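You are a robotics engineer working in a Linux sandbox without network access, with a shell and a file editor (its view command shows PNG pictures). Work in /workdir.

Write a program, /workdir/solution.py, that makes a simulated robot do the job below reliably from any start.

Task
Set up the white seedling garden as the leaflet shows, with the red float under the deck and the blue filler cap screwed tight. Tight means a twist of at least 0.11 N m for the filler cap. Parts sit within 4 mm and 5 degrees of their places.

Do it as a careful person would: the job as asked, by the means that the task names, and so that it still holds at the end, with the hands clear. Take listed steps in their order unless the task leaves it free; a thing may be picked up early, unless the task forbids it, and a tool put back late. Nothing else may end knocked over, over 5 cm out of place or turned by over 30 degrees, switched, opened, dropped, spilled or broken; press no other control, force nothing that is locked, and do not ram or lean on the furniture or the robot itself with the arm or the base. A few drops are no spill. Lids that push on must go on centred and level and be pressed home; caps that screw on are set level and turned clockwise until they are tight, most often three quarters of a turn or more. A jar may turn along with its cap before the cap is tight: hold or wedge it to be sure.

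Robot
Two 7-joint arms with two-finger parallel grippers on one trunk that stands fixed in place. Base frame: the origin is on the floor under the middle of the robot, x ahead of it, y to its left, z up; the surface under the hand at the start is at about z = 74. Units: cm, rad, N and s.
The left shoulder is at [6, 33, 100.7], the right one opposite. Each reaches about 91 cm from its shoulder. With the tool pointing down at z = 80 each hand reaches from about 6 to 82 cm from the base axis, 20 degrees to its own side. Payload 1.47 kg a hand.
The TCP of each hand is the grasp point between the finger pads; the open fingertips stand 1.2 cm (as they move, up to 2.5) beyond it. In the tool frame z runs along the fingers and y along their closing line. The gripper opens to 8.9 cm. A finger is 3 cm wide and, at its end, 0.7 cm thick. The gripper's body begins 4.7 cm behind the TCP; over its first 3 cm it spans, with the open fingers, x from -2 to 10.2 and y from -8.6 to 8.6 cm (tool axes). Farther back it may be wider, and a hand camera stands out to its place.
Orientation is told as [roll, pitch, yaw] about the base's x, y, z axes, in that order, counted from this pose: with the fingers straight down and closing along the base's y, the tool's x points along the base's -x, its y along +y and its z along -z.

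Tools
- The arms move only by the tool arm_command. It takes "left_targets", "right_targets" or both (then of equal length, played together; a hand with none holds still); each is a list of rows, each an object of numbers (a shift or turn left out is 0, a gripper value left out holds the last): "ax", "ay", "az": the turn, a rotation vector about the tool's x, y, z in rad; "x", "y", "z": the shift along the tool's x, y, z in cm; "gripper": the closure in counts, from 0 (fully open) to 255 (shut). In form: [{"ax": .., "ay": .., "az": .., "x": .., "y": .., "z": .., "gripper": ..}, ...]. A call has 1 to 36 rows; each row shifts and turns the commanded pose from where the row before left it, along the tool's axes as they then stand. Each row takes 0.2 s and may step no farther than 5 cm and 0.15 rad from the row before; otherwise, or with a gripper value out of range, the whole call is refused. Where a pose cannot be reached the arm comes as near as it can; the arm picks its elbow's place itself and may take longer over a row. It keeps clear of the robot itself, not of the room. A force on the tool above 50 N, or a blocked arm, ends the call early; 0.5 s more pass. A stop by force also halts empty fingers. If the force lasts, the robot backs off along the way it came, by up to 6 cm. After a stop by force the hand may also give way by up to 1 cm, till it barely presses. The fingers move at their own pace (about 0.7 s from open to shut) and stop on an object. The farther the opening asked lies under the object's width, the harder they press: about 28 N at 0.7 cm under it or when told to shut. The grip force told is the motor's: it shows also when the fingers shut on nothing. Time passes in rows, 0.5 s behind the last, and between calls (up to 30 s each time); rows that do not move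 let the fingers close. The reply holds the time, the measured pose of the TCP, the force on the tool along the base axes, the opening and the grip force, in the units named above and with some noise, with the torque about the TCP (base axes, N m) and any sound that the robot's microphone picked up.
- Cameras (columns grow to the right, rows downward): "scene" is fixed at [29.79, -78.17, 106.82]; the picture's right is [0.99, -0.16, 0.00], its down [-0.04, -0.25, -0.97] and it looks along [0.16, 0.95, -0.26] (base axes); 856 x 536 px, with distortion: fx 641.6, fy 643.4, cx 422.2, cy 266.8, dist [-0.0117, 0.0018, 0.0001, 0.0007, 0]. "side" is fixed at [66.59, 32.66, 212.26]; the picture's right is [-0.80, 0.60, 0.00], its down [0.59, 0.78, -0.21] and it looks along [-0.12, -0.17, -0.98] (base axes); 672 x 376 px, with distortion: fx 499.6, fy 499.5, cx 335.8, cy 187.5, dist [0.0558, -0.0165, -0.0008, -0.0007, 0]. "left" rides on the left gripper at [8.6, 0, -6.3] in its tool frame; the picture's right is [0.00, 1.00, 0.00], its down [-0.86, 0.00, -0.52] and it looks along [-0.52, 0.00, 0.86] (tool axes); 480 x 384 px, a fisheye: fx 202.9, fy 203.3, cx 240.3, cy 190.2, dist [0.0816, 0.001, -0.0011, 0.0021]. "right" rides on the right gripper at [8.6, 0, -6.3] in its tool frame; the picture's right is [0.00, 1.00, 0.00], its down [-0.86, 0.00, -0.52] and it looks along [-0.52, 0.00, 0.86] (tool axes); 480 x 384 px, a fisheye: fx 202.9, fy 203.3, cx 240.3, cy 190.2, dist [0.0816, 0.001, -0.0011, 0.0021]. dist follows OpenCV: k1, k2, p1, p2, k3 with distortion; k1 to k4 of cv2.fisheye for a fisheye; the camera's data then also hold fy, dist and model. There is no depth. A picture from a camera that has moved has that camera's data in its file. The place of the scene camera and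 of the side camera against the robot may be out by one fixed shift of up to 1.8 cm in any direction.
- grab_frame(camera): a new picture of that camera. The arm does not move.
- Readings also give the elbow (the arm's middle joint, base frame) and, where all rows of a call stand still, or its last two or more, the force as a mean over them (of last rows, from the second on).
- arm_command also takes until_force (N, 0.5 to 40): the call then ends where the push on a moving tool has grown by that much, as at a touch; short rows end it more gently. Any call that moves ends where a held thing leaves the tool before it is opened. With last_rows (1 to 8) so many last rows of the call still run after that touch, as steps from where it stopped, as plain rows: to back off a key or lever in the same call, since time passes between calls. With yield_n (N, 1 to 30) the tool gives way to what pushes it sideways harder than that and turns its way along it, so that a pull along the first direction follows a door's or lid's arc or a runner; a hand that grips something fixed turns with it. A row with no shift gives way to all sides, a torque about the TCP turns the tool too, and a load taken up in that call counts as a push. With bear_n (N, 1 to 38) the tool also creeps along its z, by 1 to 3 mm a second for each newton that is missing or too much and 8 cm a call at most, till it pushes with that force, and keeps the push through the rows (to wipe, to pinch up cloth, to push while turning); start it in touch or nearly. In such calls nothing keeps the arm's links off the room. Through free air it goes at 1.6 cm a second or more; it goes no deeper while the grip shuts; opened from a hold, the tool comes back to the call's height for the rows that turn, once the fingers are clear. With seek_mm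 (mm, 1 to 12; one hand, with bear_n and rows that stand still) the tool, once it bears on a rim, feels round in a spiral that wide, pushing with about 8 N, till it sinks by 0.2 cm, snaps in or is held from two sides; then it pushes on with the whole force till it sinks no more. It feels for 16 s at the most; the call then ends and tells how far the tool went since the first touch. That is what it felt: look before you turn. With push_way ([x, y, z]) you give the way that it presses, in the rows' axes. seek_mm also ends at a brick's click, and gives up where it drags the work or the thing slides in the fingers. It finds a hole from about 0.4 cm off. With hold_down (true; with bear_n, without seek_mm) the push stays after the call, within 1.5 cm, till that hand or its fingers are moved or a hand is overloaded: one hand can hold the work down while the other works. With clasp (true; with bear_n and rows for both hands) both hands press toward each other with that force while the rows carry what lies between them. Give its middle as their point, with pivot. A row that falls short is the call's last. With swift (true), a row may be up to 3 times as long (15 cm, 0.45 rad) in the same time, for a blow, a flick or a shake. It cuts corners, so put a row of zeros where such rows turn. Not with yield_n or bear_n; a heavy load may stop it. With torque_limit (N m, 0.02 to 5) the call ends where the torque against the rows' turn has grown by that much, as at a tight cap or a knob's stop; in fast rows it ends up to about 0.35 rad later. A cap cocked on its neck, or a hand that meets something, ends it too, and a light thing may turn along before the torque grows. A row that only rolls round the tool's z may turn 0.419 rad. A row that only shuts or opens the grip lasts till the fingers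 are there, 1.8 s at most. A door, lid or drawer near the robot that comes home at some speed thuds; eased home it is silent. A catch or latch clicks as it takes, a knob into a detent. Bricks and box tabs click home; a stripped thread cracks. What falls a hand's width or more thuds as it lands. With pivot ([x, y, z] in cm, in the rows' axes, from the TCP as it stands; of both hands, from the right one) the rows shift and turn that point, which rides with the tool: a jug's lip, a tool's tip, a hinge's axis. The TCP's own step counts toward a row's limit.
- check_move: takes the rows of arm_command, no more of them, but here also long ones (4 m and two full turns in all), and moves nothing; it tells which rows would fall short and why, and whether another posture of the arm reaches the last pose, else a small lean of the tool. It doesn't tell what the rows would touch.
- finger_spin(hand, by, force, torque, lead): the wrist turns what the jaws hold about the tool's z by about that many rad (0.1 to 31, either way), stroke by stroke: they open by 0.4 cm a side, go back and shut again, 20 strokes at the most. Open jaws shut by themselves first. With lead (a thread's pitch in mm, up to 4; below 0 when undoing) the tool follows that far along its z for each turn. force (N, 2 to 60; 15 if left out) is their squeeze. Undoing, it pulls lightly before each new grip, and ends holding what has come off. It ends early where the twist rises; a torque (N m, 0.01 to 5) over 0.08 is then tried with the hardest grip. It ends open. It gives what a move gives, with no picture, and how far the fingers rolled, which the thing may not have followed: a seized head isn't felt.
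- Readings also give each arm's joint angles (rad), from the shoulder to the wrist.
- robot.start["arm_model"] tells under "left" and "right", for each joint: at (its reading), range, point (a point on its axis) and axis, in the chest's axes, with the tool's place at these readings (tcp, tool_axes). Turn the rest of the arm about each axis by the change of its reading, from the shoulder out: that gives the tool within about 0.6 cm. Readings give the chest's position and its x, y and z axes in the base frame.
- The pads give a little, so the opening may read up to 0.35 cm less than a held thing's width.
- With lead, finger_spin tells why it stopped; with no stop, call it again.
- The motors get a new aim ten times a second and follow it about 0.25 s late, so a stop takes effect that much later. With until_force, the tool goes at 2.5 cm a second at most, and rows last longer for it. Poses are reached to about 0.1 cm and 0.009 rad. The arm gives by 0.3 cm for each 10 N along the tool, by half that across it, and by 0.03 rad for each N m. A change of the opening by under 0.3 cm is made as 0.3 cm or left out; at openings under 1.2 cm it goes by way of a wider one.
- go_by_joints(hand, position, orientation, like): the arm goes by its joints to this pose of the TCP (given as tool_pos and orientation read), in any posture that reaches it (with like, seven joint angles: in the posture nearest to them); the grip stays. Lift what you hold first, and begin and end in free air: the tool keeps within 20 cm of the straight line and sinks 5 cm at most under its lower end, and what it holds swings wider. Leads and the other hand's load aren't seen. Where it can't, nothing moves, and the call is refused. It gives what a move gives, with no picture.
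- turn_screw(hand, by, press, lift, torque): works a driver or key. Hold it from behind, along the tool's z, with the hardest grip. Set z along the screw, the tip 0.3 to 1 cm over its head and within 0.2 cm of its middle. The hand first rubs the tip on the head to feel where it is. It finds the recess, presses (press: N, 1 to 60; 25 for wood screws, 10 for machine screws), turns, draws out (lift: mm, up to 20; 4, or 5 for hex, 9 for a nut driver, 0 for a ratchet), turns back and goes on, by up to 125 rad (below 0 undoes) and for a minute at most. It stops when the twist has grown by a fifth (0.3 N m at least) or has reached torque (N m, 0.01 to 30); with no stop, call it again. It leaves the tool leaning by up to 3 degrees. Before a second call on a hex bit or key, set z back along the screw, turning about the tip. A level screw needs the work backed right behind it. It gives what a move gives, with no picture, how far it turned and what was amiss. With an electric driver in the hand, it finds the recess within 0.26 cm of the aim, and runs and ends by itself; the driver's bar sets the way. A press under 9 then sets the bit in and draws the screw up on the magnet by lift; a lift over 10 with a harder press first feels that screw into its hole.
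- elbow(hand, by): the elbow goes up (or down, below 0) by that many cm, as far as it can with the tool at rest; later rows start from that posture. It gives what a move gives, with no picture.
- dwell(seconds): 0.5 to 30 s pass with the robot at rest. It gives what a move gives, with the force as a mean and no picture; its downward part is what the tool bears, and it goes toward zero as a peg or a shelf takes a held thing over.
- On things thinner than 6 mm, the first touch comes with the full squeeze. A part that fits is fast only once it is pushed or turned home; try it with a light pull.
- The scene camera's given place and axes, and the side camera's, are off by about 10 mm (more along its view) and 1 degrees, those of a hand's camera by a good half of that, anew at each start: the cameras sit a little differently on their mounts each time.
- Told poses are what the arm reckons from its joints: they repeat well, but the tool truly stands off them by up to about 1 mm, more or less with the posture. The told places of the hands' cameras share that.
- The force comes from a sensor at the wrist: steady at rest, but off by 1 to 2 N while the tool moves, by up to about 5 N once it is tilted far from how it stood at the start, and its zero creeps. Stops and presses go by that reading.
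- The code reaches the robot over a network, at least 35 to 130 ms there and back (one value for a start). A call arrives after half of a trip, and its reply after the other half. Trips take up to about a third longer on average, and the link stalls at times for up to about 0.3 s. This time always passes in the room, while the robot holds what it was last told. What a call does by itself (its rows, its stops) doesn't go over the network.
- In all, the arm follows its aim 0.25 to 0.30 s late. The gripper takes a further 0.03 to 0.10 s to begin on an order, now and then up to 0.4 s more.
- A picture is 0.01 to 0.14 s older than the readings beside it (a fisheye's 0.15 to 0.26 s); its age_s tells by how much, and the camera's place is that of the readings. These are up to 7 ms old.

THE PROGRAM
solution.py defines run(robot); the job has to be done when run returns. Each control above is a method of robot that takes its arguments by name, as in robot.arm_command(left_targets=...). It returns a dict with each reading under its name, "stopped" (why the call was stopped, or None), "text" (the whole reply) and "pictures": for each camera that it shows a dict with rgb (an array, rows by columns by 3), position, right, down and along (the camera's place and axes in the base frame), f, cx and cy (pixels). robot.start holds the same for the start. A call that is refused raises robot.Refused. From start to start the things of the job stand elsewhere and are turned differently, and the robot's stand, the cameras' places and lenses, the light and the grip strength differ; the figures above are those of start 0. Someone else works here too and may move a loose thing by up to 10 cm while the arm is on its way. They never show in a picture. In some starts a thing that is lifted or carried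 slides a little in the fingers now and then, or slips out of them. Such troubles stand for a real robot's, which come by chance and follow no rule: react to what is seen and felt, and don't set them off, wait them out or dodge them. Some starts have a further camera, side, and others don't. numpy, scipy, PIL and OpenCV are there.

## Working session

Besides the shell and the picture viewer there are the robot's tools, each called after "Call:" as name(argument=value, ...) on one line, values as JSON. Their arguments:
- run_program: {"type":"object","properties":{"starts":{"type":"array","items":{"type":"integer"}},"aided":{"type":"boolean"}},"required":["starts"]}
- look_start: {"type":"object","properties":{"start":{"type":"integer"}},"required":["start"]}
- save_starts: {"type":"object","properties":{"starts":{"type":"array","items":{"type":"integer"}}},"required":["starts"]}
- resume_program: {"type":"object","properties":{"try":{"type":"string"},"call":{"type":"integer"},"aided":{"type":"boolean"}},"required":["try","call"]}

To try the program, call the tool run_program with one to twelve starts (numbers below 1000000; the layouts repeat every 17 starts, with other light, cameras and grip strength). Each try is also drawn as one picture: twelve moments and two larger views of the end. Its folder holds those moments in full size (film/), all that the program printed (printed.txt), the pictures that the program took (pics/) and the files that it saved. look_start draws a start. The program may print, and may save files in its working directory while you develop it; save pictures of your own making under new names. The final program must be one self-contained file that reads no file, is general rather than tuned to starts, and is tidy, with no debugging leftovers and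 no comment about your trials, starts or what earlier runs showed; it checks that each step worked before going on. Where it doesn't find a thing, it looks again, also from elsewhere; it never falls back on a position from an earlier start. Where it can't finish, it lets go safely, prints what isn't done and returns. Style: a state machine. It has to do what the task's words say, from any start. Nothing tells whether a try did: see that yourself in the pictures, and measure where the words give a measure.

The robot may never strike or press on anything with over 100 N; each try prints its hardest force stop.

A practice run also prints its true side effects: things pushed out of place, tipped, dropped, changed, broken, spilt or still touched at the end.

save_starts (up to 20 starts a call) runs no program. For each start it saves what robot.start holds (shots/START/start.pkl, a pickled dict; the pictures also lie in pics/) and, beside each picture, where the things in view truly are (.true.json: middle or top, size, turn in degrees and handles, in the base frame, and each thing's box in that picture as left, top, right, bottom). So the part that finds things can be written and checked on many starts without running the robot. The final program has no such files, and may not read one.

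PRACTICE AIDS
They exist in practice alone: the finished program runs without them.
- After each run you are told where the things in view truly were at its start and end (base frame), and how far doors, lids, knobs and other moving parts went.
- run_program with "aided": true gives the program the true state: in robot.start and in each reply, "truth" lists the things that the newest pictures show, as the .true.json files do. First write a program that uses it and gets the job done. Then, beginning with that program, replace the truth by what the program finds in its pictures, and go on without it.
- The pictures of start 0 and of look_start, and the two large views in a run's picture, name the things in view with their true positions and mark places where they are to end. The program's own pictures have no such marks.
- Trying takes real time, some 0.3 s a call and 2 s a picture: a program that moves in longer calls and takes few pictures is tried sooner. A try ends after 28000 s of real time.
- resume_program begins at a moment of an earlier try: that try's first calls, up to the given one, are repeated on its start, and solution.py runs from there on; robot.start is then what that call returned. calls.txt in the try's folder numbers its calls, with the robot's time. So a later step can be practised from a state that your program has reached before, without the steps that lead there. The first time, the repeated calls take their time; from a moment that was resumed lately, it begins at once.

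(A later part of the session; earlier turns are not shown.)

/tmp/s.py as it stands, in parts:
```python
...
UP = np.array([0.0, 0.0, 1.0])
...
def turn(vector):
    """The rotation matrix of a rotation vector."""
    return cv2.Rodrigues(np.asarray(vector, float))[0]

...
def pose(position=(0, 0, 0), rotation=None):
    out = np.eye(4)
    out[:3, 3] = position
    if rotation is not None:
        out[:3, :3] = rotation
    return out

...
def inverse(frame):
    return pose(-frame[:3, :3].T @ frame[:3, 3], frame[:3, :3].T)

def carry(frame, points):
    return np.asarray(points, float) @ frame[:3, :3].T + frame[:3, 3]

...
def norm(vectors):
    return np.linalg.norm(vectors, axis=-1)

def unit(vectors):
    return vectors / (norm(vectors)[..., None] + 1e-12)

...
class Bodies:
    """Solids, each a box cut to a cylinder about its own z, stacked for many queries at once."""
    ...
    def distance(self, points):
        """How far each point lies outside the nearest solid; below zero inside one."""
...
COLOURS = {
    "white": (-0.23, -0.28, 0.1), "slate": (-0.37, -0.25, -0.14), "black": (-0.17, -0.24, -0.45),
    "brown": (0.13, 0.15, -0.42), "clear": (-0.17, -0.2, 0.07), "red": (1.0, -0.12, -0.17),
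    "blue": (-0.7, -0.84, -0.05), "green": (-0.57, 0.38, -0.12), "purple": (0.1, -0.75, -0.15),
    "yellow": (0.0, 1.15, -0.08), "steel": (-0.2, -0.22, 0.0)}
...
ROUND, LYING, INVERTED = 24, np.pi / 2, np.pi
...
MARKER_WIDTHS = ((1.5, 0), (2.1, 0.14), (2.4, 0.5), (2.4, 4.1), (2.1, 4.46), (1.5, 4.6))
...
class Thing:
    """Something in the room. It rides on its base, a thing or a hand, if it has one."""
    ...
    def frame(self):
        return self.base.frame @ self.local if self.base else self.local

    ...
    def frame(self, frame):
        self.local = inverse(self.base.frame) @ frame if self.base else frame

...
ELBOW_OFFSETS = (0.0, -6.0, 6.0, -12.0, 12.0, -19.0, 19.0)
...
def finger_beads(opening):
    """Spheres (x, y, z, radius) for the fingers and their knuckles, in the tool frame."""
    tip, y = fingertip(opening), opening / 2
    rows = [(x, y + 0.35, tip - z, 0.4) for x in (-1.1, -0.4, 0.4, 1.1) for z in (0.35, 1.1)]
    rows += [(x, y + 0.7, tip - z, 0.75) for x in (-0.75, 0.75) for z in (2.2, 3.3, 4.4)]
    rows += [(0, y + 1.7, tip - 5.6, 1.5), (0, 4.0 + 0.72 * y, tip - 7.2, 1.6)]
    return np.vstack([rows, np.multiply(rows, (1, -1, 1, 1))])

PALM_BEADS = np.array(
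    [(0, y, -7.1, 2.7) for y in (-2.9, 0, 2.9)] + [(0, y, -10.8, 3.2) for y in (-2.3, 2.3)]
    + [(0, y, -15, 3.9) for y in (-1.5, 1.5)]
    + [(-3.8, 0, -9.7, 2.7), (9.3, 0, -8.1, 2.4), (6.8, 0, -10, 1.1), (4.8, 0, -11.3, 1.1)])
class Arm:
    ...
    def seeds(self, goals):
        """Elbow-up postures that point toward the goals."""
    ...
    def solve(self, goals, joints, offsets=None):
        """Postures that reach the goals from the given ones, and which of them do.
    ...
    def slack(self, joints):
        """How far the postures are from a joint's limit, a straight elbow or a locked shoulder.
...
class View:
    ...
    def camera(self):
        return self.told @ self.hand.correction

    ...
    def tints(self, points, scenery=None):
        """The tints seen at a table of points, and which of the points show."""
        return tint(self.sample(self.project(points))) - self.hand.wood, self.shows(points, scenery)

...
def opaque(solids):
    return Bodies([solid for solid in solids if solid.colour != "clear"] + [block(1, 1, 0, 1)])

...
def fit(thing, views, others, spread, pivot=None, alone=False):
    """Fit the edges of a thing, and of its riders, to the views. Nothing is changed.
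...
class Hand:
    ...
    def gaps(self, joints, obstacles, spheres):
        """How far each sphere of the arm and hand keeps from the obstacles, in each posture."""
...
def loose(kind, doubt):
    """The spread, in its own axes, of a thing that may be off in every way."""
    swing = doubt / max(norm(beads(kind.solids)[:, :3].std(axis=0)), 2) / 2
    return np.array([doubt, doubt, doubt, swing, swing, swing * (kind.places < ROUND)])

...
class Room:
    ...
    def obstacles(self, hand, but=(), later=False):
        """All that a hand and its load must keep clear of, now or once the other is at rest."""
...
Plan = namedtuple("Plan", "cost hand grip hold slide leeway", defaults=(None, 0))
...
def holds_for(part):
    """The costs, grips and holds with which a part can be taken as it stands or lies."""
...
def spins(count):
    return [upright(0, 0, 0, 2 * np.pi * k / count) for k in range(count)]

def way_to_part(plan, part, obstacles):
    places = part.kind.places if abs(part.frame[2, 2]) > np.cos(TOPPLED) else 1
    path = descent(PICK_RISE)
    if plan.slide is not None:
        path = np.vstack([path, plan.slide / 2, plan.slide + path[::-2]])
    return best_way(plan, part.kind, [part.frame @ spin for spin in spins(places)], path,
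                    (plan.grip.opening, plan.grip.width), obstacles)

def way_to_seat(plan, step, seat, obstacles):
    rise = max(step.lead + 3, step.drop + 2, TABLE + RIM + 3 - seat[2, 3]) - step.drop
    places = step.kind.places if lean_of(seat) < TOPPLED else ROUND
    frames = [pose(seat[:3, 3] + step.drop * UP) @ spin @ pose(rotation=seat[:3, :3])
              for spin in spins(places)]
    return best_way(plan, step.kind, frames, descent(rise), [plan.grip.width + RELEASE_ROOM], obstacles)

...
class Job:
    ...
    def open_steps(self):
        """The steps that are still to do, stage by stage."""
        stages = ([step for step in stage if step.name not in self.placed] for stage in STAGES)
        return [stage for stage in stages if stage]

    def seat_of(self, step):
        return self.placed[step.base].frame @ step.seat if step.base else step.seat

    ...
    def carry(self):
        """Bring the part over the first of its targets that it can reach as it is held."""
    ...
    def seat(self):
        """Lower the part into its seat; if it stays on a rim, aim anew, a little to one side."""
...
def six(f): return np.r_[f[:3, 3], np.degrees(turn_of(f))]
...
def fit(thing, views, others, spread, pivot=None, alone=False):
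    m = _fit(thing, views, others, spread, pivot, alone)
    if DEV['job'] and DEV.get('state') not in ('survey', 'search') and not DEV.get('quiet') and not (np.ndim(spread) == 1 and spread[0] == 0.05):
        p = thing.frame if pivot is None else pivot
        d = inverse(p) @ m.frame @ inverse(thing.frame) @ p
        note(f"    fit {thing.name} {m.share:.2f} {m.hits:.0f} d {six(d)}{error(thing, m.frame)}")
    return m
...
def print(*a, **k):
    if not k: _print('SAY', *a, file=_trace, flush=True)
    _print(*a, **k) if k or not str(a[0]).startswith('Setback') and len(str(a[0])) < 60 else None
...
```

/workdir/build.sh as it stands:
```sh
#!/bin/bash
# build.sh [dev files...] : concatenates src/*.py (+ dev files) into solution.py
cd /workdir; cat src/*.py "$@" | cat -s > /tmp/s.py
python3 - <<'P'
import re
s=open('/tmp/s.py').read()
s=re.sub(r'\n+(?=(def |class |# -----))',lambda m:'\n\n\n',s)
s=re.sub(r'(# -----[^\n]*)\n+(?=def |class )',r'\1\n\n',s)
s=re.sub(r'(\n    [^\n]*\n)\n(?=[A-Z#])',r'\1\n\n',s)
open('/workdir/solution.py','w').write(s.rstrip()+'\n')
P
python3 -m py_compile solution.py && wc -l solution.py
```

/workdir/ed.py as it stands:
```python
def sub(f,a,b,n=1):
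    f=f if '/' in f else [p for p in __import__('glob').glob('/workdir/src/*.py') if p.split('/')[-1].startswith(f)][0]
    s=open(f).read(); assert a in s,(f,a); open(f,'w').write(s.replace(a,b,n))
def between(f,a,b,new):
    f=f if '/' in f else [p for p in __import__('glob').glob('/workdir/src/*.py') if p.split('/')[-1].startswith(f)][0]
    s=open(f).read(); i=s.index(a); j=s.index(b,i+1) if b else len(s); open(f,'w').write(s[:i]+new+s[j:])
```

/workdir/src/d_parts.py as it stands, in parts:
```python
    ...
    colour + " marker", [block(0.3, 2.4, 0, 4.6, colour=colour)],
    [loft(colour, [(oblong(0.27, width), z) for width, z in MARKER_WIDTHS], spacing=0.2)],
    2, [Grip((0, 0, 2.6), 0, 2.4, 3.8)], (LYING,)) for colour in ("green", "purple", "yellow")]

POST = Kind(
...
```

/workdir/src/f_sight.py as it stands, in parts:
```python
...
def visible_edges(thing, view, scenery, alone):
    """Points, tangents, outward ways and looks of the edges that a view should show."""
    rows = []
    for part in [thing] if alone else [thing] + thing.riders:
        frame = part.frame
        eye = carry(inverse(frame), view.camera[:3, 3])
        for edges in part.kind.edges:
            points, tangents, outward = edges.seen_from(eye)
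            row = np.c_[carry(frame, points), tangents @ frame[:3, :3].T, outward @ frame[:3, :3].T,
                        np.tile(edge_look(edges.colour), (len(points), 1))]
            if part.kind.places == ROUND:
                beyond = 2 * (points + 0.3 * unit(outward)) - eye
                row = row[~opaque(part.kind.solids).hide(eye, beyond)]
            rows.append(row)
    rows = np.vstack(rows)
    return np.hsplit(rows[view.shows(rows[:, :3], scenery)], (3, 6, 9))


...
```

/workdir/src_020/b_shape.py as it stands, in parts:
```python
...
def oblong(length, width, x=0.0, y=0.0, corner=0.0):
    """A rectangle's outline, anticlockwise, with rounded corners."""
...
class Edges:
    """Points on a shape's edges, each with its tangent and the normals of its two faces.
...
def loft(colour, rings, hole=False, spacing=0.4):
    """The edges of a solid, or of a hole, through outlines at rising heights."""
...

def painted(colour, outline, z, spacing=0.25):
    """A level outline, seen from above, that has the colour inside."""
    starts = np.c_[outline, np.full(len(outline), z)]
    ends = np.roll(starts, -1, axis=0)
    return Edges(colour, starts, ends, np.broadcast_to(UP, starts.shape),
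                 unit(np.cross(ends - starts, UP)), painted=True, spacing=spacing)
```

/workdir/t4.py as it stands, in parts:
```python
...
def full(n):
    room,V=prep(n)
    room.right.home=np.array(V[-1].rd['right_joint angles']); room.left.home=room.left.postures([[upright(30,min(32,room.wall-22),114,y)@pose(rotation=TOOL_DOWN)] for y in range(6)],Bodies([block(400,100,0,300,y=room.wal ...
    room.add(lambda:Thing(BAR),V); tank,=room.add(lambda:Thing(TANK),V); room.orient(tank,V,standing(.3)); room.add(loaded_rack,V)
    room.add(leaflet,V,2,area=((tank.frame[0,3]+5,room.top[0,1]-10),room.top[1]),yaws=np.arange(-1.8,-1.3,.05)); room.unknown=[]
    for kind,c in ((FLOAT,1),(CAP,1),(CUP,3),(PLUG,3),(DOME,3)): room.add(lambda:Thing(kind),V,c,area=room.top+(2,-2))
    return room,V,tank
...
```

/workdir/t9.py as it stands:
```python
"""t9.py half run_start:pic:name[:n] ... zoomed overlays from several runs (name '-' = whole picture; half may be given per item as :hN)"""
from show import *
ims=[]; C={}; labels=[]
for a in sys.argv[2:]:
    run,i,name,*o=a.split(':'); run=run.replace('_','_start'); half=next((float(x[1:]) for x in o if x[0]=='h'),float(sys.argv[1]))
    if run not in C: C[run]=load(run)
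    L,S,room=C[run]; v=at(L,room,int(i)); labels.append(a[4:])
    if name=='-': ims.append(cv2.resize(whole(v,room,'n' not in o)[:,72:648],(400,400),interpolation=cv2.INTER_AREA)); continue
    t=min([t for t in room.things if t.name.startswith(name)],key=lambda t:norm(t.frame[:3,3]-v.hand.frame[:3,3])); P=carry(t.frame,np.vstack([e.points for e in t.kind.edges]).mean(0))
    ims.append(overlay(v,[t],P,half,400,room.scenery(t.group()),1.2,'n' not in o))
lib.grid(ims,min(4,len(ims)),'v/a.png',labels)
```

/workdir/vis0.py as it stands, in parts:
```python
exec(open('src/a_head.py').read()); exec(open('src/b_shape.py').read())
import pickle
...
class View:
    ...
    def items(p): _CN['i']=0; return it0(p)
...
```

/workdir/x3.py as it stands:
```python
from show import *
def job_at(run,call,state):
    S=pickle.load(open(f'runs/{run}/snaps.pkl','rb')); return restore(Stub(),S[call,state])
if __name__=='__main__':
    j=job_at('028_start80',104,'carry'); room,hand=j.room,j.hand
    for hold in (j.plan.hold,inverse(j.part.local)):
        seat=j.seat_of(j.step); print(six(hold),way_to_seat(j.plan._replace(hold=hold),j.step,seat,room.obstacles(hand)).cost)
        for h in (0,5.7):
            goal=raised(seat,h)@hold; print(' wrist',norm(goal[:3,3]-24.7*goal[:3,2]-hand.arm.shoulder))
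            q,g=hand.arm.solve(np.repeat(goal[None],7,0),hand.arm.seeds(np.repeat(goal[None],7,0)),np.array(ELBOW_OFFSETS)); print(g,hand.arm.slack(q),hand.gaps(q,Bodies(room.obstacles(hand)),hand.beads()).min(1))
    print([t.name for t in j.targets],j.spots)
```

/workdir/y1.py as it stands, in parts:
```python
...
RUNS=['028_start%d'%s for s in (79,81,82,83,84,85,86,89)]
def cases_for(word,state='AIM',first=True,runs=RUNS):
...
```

```bash
cd /workdir; grep -l "leant\|hardest" runs/031_*/trace.txt; ./sum.py 031 | grep -v "DOUBT\|lost its load" | cut -c1-170 | head -70; for s in 106 107 109 110 111 112; do grep -c "  pic" runs/031_start$s/trace.txt; done
```

```text
== 031_start106
  0 SURV p1 : HOOK plan ["plug at the cap's end", 'yellow marker', "post at the cap's end"] []
  290 AIM p58 net cup float left tilt 0.00: SAY Setback: the net cup seems to have slid in the fingers
  296 EXAMINE net cup float left tilt 0.00
  346 CARR p71 plug cap left tilt 0.00: HOOK drop plug at the cap's end at [53.35 26.37 87.27]
  346 CARR p71 plug cap left tilt 0.00: ! [('heard', 'thud')]
  352 SEAR p77 plug cap left tilt 0.00: PIN plug True [53.41 26.41 77.77] lean 0.00 e [0. -0.1 0.]
  648 CARR p132 yellow marker right tilt 0.00: HOOK drop yellow marker at [56.31 -8. 87.14]
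  648 CARR p132 yellow marker right tilt 0.00: ! [('heard', 'thud')]
  655 SEAR p138 yellow marker right tilt 0.00: PIN yellow marker False [41.61 -33.77 74.14] lean 1.57
  655 SEAR p141 yellow marker right tilt 0.00: PIN yellow marker False [38.49 -34.2 74.14] lean 1.57
  655 SEAR p147 yellow marker right tilt 0.00: PIN yellow marker False [42.87 -34.69 74.14] lean 1.57
  655 SEAR p150 yellow marker right tilt 0.00: PIN yellow marker True [48.14 -21.15 74.53] lean 0.20
  655 SEAR p156 yellow marker right tilt 0.00: PIN yellow marker False [42.5 -34.7 74.14] lean 1.57
  655 SEAR p159 yellow marker right tilt 0.00: PIN yellow marker True [48.66 -20.99 74.14] lean 1.57
  739 CHOO p159 yellow marker right tilt 0.00: SAY No hand has a way to take the yellow marker.
  739 FINI p159 yellow marker right tilt 0.00: SAY Not done: yellow marker, post at the float's end, post at the cap's end, lamp bar
== 031_start107
  0 SURV p1 : HOOK plan ["plug at the float's end", 'yellow marker', 'filler cap'] []
  141 CARR p36 filler cap right tilt 0.00: HOOK drop filler cap at [67.04 -14.89 86.]
  149 SEAR p42 filler cap right tilt 0.00: PIN cap True [66.79 -15.09 82.16] lean 1.57
  168 CHOO p42 filler cap right tilt 0.00: SAY No hand has a way to take the cap.
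  168 FINI p42 filler cap right tilt 0.00: SAY Not done: filler cap, net cup at the float's end, net cup in the middle, net cup at the cap's end, plug at
== 031_start109
  0 SURV p1 : HOOK plan ["net cup at the float's end", "plug at the cap's end", 'filler cap'] []
  146 CARR p36 filler cap right tilt 0.30: HOOK drop filler cap at [32.75 -34.36 84.47]
  146 CARR p36 filler cap right tilt 0.30: ! [('heard', 'thud')]
  151 SEAR p42 filler cap right tilt 0.30: PIN cap True [29.84 -26.63 74.88] lean 3.14
  170 CHOO p42 filler cap right tilt 0.30: SAY No hand has a way to take the cap.
  170 FINI p42 filler cap right tilt 0.30: SAY Not done: filler cap, net cup at the float's end, net cup in the middle, net cup at the cap's end, plug at
== 031_start110
  0 SURV p1 : HOOK plan ['purple marker', "dome at the cap's end", "post at the cap's end"] []
  131 GRAS p35 filler cap right tilt 0.00: SAY Setback: the cap isn't where it was
  136 SEAR p41 filler cap right tilt 0.00: PIN cap True [42.58 -32.83 74.89] lean 0.00
  452 CARR p92 dome cap left tilt 0.30: HOOK drop dome at the cap's end at [50.1 21.19 86.47]
  452 CARR p92 dome cap left tilt 0.30: ! [('heard', 'thud')]
  459 SEAR p98 dome cap left tilt 0.30: PIN dome False [66.44 -14.39 83.18] lean 1.57
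  459 SEAR p101 dome cap left tilt 0.30: PIN dome True [52.79 32.79 76.35] lean 3.14 e [-0.1 0. 0.]
  576 PUT_DOWN dome left tilt 1.99 ASIDE
  581 SEAR p122 dome left tilt 1.99 ASIDE: PIN dome True [40.26 -4.52 76.78] lean 1.57 e [-0.1 -0. 0.]
  622 PUT_DOWN dome right tilt 0.57 ASIDE
  627 SEAR p131 dome right tilt 0.57 ASIDE: PIN dome True [42.35 -5.76 76.25] lean 0.00 e [-0.2 -0. 0.]
  730 CARR p148 purple marker right tilt 0.00: HOOK drop purple marker at [61.62 -26.4 89.56]
  730 CARR p148 purple marker right tilt 0.00: ! [('heard', 'thud')]
  736 SEAR p154 purple marker right tilt 0.00: PIN purple marker True [59.38 -26.52 74.14] lean 1.57 e [-0.1 -0. 0.]
  786 CHOO p160 yellow marker right tilt 0.00: SAY No hand has a way to take the purple marker.
  786 FINI p160 yellow marker right tilt 0.00: SAY Not done: purple marker, post at the float's end, post at the cap's end, lamp bar
== 031_start111
  0 SURV p1 : HOOK plan ['plug in the middle', "net cup at the float's end", 'yellow marker'] []
  237 AIM p45 net cup cap left tilt 0.15: SAY Setback: the net cup seems to have slid in the fingers
  240 EXAMINE net cup cap left tilt 0.15
  309 CARR p61 net cup float left tilt 0.00: HOOK drop net cup at the float's end at [56.27 1.73 87.06]
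  316 SEAR p67 net cup float left tilt 0.00: PIN net cup False [57.95 -0.32 77.07] lean 0.00
  316 SEAR p70 net cup float left tilt 0.00: PIN net cup True [56.07 1.94 83.48] lean 0.00 e [-0.1 0.1 -0.1]
  422 CARR p87 plug middle left tilt 0.00: HOOK drop plug in the middle at [32.9 23.15 86.9]
  422 CARR p87 plug middle left tilt 0.00: ! [('heard', 'thud')]
  427 SEAR p93 plug middle left tilt 0.00: PIN plug True [32.84 23.32 77.77] lean 0.00 e [-0.1 0.1 0.]
  465 AIM p97 plug middle left tilt 0.00: SAY Setback: the plug seems to have slid in the fingers
  468 EXAMINE plug middle left tilt 0.00
  705 CARR p146 yellow marker right tilt 0.00: HOOK drop yellow marker at [45.53 -33.04 86.68]
  710 SEAR p152 yellow marker right tilt 0.00: PIN yellow marker False [36.22 -48.66 74.14] lean 1.57
  710 SEAR p155 yellow marker right tilt 0.00: PIN yellow marker True [45.08 -30.4 75.85] lean 0.21 e [-0. -0.1 0.6]
  738 APPR p156 yellow marker right tilt 0.00: fit yellow marker 0.43 32 d [-0.11 -0.74 0. 0. 0. 0.55] e [-0.1 -0.8 0.6]
  742 GRAS p157 yellow marker right tilt 0.00: fit yellow marker 0.39 54 d [-0.03 -0. 0. -0. 0. 0.03] e [-0.2 -0.8 0.6]
  742 GRAS p157 yellow marker right tilt 0.00: SAY Setback: the hand met something on its way to the yellow marker
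  748 SEAR p163 yellow marker right tilt 0.00: PIN yellow marker True [45.42 -31.57 74.16] lean 0.22 e [0.3 -1.3 -1.]
  767 CHOO p163 yellow marker right tilt 0.00: SAY No hand has a way to take the yellow marker.
  767 FINI p163 yellow marker right tilt 0.00: SAY Not done: yellow marker, post at the float's end, post at the cap's end, lamp bar
== 031_start112
  0 SURV p1 : HOOK plan ['filler cap', "dome at the cap's end", "post at the cap's end"] []
160
43
43
161
164
43
```

```bash
cd /workdir && ./sum.py 031 112 | cut -c1-150; python3 t9.py 4 031_107:41:- 031_109:41:- 031_112:41:- 031_110:153:- 031_106:149:- 031_106:158:- 031_111:154:- 031_111:162:-
```

```text
== 031_start112
  0 SURV p1 : HOOK plan ['filler cap', "dome at the cap's end", "post at the cap's end"] []
  142 CARR p36 filler cap right tilt 0.00: HOOK drop filler cap at [46.22 -27.76 84.81]
  142 CARR p36 filler cap right tilt 0.00: ! [('heard', 'thud')]
  142 CARR p36 filler cap right tilt 0.00: SAY Setback: the right arm was stopped, or lost its load, on its way
  148 SEAR p42 filler cap right tilt 0.00: PIN cap True [42.48 -29.02 74.88] lean 3.14
  167 CHOO p42 filler cap right tilt 0.00: SAY No hand has a way to take the cap.
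  167 FINI p42 filler cap right tilt 0.00: SAY Not done: filler cap, net cup at the float's end, net cup in the middle, net cup at the cap's end, plug
```

View /workdir/v/a.png

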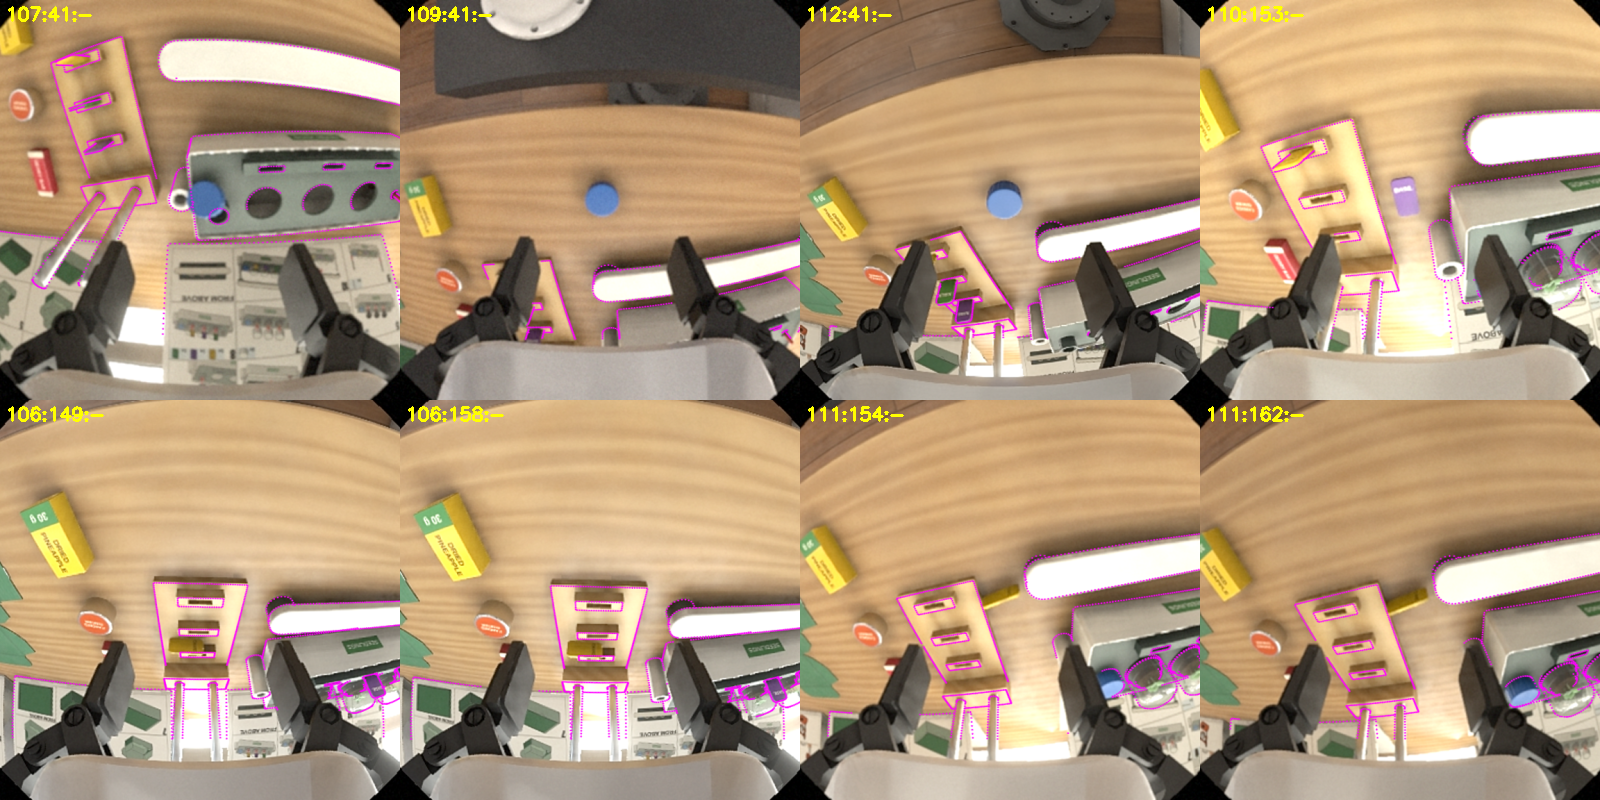

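```bash
cd /workdir
cat > y7.py <<'E'
from x3 import *
import time
j=job_at('031_start110',786,'choose'); room=j.room
step=j.open_steps()[0][0]; part=[t for t in room.things if t.kind is step.kind][0]; seat=j.seat_of(step)
print(six(part.frame),len(j.spots))
for cost,grip,hold in holds_for(part):
    for hand in room.hands:
        plan=Plan(0,hand,grip,hold); ob=room.obstacles(hand,[part],later=True)
        print(hand.side,six(hold),way_to_part(plan,part,ob).cost,way_to_seat(plan,step,seat,ob).cost)
        sp=np.vstack([finger_beads(o) for o in (grip.opening,grip.width)]); g=Bodies(ob).distance(carry(part.frame@hold,sp[:,:3]))-sp[:,3]; print('   finger gap',g.min(),carry(part.frame@hold,sp[np.argmin(g),:3]))
        for spin in spins(2):
            goal=seat@spin@hold; sp=np.vstack([PALM_BEADS,finger_beads(3.2)]); g=Bodies(ob).distance(carry(goal,sp[:,:3]))-sp[:,3]
            G=np.repeat(goal[None],7,0); q,ok=hand.arm.solve(G,hand.arm.seeds(G),np.array(ELBOW_OFFSETS))
            print('   seat gap',g.min().round(2),sp[np.argmin(g)],'z',goal[:3,2],ok.astype(int),hand.arm.slack(q),hand.gaps(q,Bodies(ob),sp)[:,:14].min(1))
E
python3 y7.py
```

```text
[ 57.08 -26.57  74.14  -0.89  90.     0.89] 4
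left [-2.59  0.    3.4  -0.   90.    0.  ] inf inf
   finger gap -1.2350061893463136 [ 60.38 -21.64  81.44]
   seat gap -1.6 [ 9.3  0.  -8.1  2.4] z [ 1.   -0.01 -0.  ] [1 1 1 1 1 1 1] [0.9  0.92 0.76 0.91 0.59 0.75 0.31] [4.3 4.3 4.3 4.3 4.3 4.3 4.3]
   seat gap -3.74 [  0.    1.5 -15.    3.9] z [-1.    0.01 -0.  ] [0 0 0 0 0 0 0] [-0.32 -0.29 -0.26 -0.3  -0.24 -0.32 -0.24] [-1.96 -2.   -1.92 -1.96 -1.82 -1.87 -1.78]
right [-2.59  0.    3.4  -0.   90.    0.  ] inf inf
   finger gap -1.2350061893463136 [ 60.38 -21.64  81.44]
   seat gap -1.6 [ 9.3  0.  -8.1  2.4] z [ 1.   -0.01 -0.  ] [1 1 1 1 1 1 1] [0.69 0.58 0.78 0.45 0.77 0.25 0.85] [4.3 4.3 4.3 4.3 4.3 4.3 4.3]
   seat gap -3.74 [  0.    1.5 -15.    3.9] z [-1.    0.01 -0.  ] [0 0 0 0 0 0 0] [-0.34 -0.34 -0.34 -0.33 -0.35 -0.32 -0.34] [-3.98 -4.01 -3.9  -3.97 -3.79 -3.81 -3.6 ]
left [  -2.59    0.      3.4  -127.28    0.   -127.28] inf 0.7370815156774045
   finger gap -1.2350061893463136 [ 60.38 -21.64  81.44]
   seat gap 0.7 [-1.1   1.95  2.11  0.4 ] z [ 1.   -0.01 -0.  ] [1 1 1 0 1 0 1] [0.27 0.18 0.38 0.09 0.52 0.02 0.31] [4.3 4.3 4.3 4.3 4.3 4.3 4.3]
   seat gap -3.74 [  0.   -1.5 -15.    3.9] z [-1.    0.01 -0.  ] [0 0 0 0 0 0 0] [ 0.05  0.03  0.07  0.01  0.08 -0.01  0.08] [-1.66 -1.7  -1.6  -1.72 -1.52 -1.71 -1.4 ]
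right [  -2.59    0.      3.4  -127.28    0.   -127.28] inf inf
   finger gap -1.2350061893463136 [ 60.38 -21.64  81.44]
   seat gap 0.7 [-1.1   1.95  2.11  0.4 ] z [ 1.   -0.01 -0.  ] [0 0 1 0 1 0 1] [-0.1  -0.39  0.18 -0.69  0.44 -0.92  0.63] [-3.79 -4.66 -3.63 -5.23 -3.61 -5.16 -3.18]
   seat gap -3.74 [  0.   -1.5 -15.    3.9] z [-1.    0.01 -0.  ] [0 0 0 0 0 0 0] [-0.42 -0.39 -0.45 -0.35 -0.48 -0.3  -0.51] [-3.09 -3.11 -2.99 -3.07 -2.78 -3.01 -2.42]
```

```bash
cd /workdir && cat > y8.py <<'E'
from y1 import *
# tints along the marker's centre line, by height
import collections
R=collections.defaultdict(list)
for st,f in (('GRASP',1),('GRASP',True),('AIM',True),('CHECK',True),('APPROACH',True)):
  for v,fr,o,k,s,i in cases_for('marker',st,f):
    eye=carry(inverse(fr),v.camera[:3,3]); side=np.sign(eye[0])*.135
    if abs(unit(eye-(0,0,2.3))[0])<.2: continue
    Z=np.arange(.3,4.5,.2); P=np.array([[(side,y,z) for y in np.linspace(-.8,.8,9)] for z in Z])
    t,sh=v.tints(carry(fr,P),opaque(o)); c=np.array(COLOURS[k.name.split()[0]])[:2]
    like=1-norm(t[...,:2]-c)/norm(c); like[~sh]=np.nan
    R[k.name].append(np.nanmean(like,1))
print(Z)
for k,a in R.items():
    a=np.array(a); print(k,len(a)); print(np.nanpercentile(a,[5,50,95],axis=0).round(1))
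E
python3 y8.py 2>&1 | grep -v Warn | grep -v "nanmean\|fnb"; python3 t9.py 4 031_110:153:purple:n 031_106:149:rack:n:h9 031_111:154:rack:n:h11 031_107:41:tank:n:h18 2>&1 | tail -1
```

```text
[0.3 0.5 0.7 0.9 1.1 1.3 1.5 1.7 1.9 2.1 2.3 2.5 2.7 2.9 3.1 3.3 3.5 3.7 3.9 4.1 4.3]
green marker 40
[[0.3 0.3 0.3 0.3 0.2 0.3 0.3 0.3 0.3 0.3 0.3 0.3 0.3 0.3 0.2 0.2 0.3 0.3 0.3 0.3 0.3]
 [0.6 0.4 0.3 0.3 0.6 0.7 0.7 0.7 0.7 0.7 0.7 0.7 0.7 0.7 0.5 0.3 0.4 0.6 0.7 0.7 0.6]
 [0.8 0.6 0.6 0.7 0.8 0.9 0.9 0.9 0.9 0.8 0.8 0.9 0.8 0.9 0.8 0.7 0.6 0.8 0.9 0.8 0.8]]
purple marker 40
[[0.3 0.3 0.3 0.3 0.3 0.3 0.3 0.3 0.3 0.3 0.3 0.3 0.3 0.4 0.6 0.5 0.5 0.6 0.3 0.3 0.3]
 [0.4 0.3 0.3 0.3 0.7 0.5 0.5 0.5 0.5 0.5 0.5 0.5 0.5 0.5 0.8 0.6 0.6 0.8 0.4 0.4 0.4]
 [0.9 0.8 0.8 0.8 0.9 0.9 0.8 0.8 0.8 0.8 0.8 0.8 0.9 0.9 0.9 0.7 0.8 0.9 0.8 0.8 0.7]]
yellow marker 40
[[0.5 0.  0.1 0.  0.1 0.1 0.1 0.1 0.2 0.1 0.2 0.2 0.2 0.2 0.4 0.3 0.5 0.5 0.2 0.2 0.3]
 [0.8 0.1 0.2 0.2 0.9 0.6 0.5 0.5 0.5 0.5 0.5 0.5 0.6 0.6 0.7 0.6 0.7 0.8 0.5 0.5 0.6]
 [0.9 0.5 0.5 0.5 1.  1.  0.9 0.9 0.8 0.8 0.8 0.9 1.  0.9 0.9 0.8 0.8 0.9 0.9 0.8 0.9]]
ValueError: min() iterable argument is empty
```

```bash
cd /workdir && cp -r src src_031 && python3 - <<'E'
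from ed import *
between('b','def painted(','','''def painted(colour, outline, z, turned=(0, 0, 0)):
    """An outline that has the colour inside, on a face that looks up until it is turned."""
    starts = np.c_[outline, np.full(len(outline), z)] @ turn(turned).T
    ends, face = np.roll(starts, -1, axis=0), turn(turned) @ UP
    return Edges(colour, starts, ends, np.broadcast_to(face, starts.shape),
                 unit(np.cross(ends - starts, face)), painted=True, spacing=0.25)

''') if 0 else None
s=open('src/b_shape.py').read(); i=s.index('def painted(')
open('src/b_shape.py','w').write(s[:i]+'''def painted(colour, outline, z, turned=(0, 0, 0)):
    """An outline that has the colour inside, on a face that looks up until it is turned."""
    starts = np.c_[outline, np.full(len(outline), z)] @ turn(turned).T
    ends, face = np.roll(starts, -1, axis=0), turn(turned) @ UP
    return Edges(colour, starts, ends, np.broadcast_to(face, starts.shape),
                 unit(np.cross(ends - starts, face)), painted=True, spacing=0.25)

''')
sub('f','if part.kind.places == ROUND:','if part.kind.places == ROUND and not edges.painted:')
sub('d','''    [loft(colour, [(oblong(0.27, width), z) for width, z in MARKER_WIDTHS], spacing=0.2)],
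''','''    [loft(colour, [(oblong(0.27, width), z) for width, z in MARKER_WIDTHS], spacing=0.2)]
    + [painted(None, oblong(0.5, 1.8, -3.33 * side), 0.135, (0, side * LYING, 0)) for side in (1, -1)],
''')
E
./build.sh; cat > y9.py <<'E'
from y2 import *
flip=pose((0,0,4.6),turn((0,np.pi,0)))
for st,f in (('GRASP',1),('AIM',True),('APPROACH',True),('CHECK',True)):
  R=[]
  for v,fr,o,k,s,i in cases_for('marker',st,f,RUNS[:5]):
    v.__class__=View; cam=v.__dict__.pop('camera',None); v.hand.correction=inverse(v.told)@cam
    a,b=(fit(Thing(k,F),[v],o,loose(k,.1)) for F in (fr,fr@flip)); c=fit(Thing(k._replace(edges=k.edges[:1]),fr),[v],o,loose(k,.1))
    R.append([a.share,c.share,a.weight-b.weight,a.count,*(a.frame-c.frame)[:3,3]])
  R=np.array(R); print(st,R.mean(0),R.min(0),R.max(0))
E
python3 y9.py; python3 y2.py 2>&1 | grep -A4 "^marker" | head -5
```

```text
1927 solution.py
GRASP [ 0.86  0.89  7.47 64.13 -0.01 -0.    0.01] [ 0.79  0.83  1.26 64.   -0.04 -0.   -0.  ] [ 0.9   0.92 11.98 66.    0.02  0.    0.06]
AIM [ 0.81  0.84 11.4  48.07 -0.02  0.    0.01] [ 0.71  0.7   8.18 45.   -0.21 -0.03 -0.01] [ 0.88  0.91 14.79 52.    0.13  0.06  0.09]
APPROACH [ 0.87  0.9   6.9  65.87  0.    0.    0.01] [ 0.73  0.84 -3.57 64.   -0.03 -0.   -0.  ] [ 0.92  0.93 13.   66.    0.07  0.01  0.07]
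CHECK [ 0.84  0.88  6.65 65.47  0.01 -0.   -0.01] [ 0.77  0.75  2.01 64.   -0.04 -0.01 -0.07] [ 0.92  0.94 12.03 66.    0.07  0.01  0.01]
marker 24 kept slid | dx dy dz pitch | foot xyz | slid x z pitch
 mean [ 0.8   0.82 -0.01 -0.01 -0.01  0.02 -0.01  0.01  0.01 -0.45  0.31  2.95]
 sd   [0.05 0.04 0.04 0.03 0.03 0.14 0.05 0.03 0.03 0.28 0.2  2.33]
 min  [ 0.72  0.73 -0.09 -0.07 -0.05 -0.3  -0.11 -0.05 -0.07 -1.01 -0.04  0.1 ]
 max  [ 0.87  0.89  0.11  0.05  0.07  0.3   0.13  0.08  0.05 -0.02  0.71  9.51]
```

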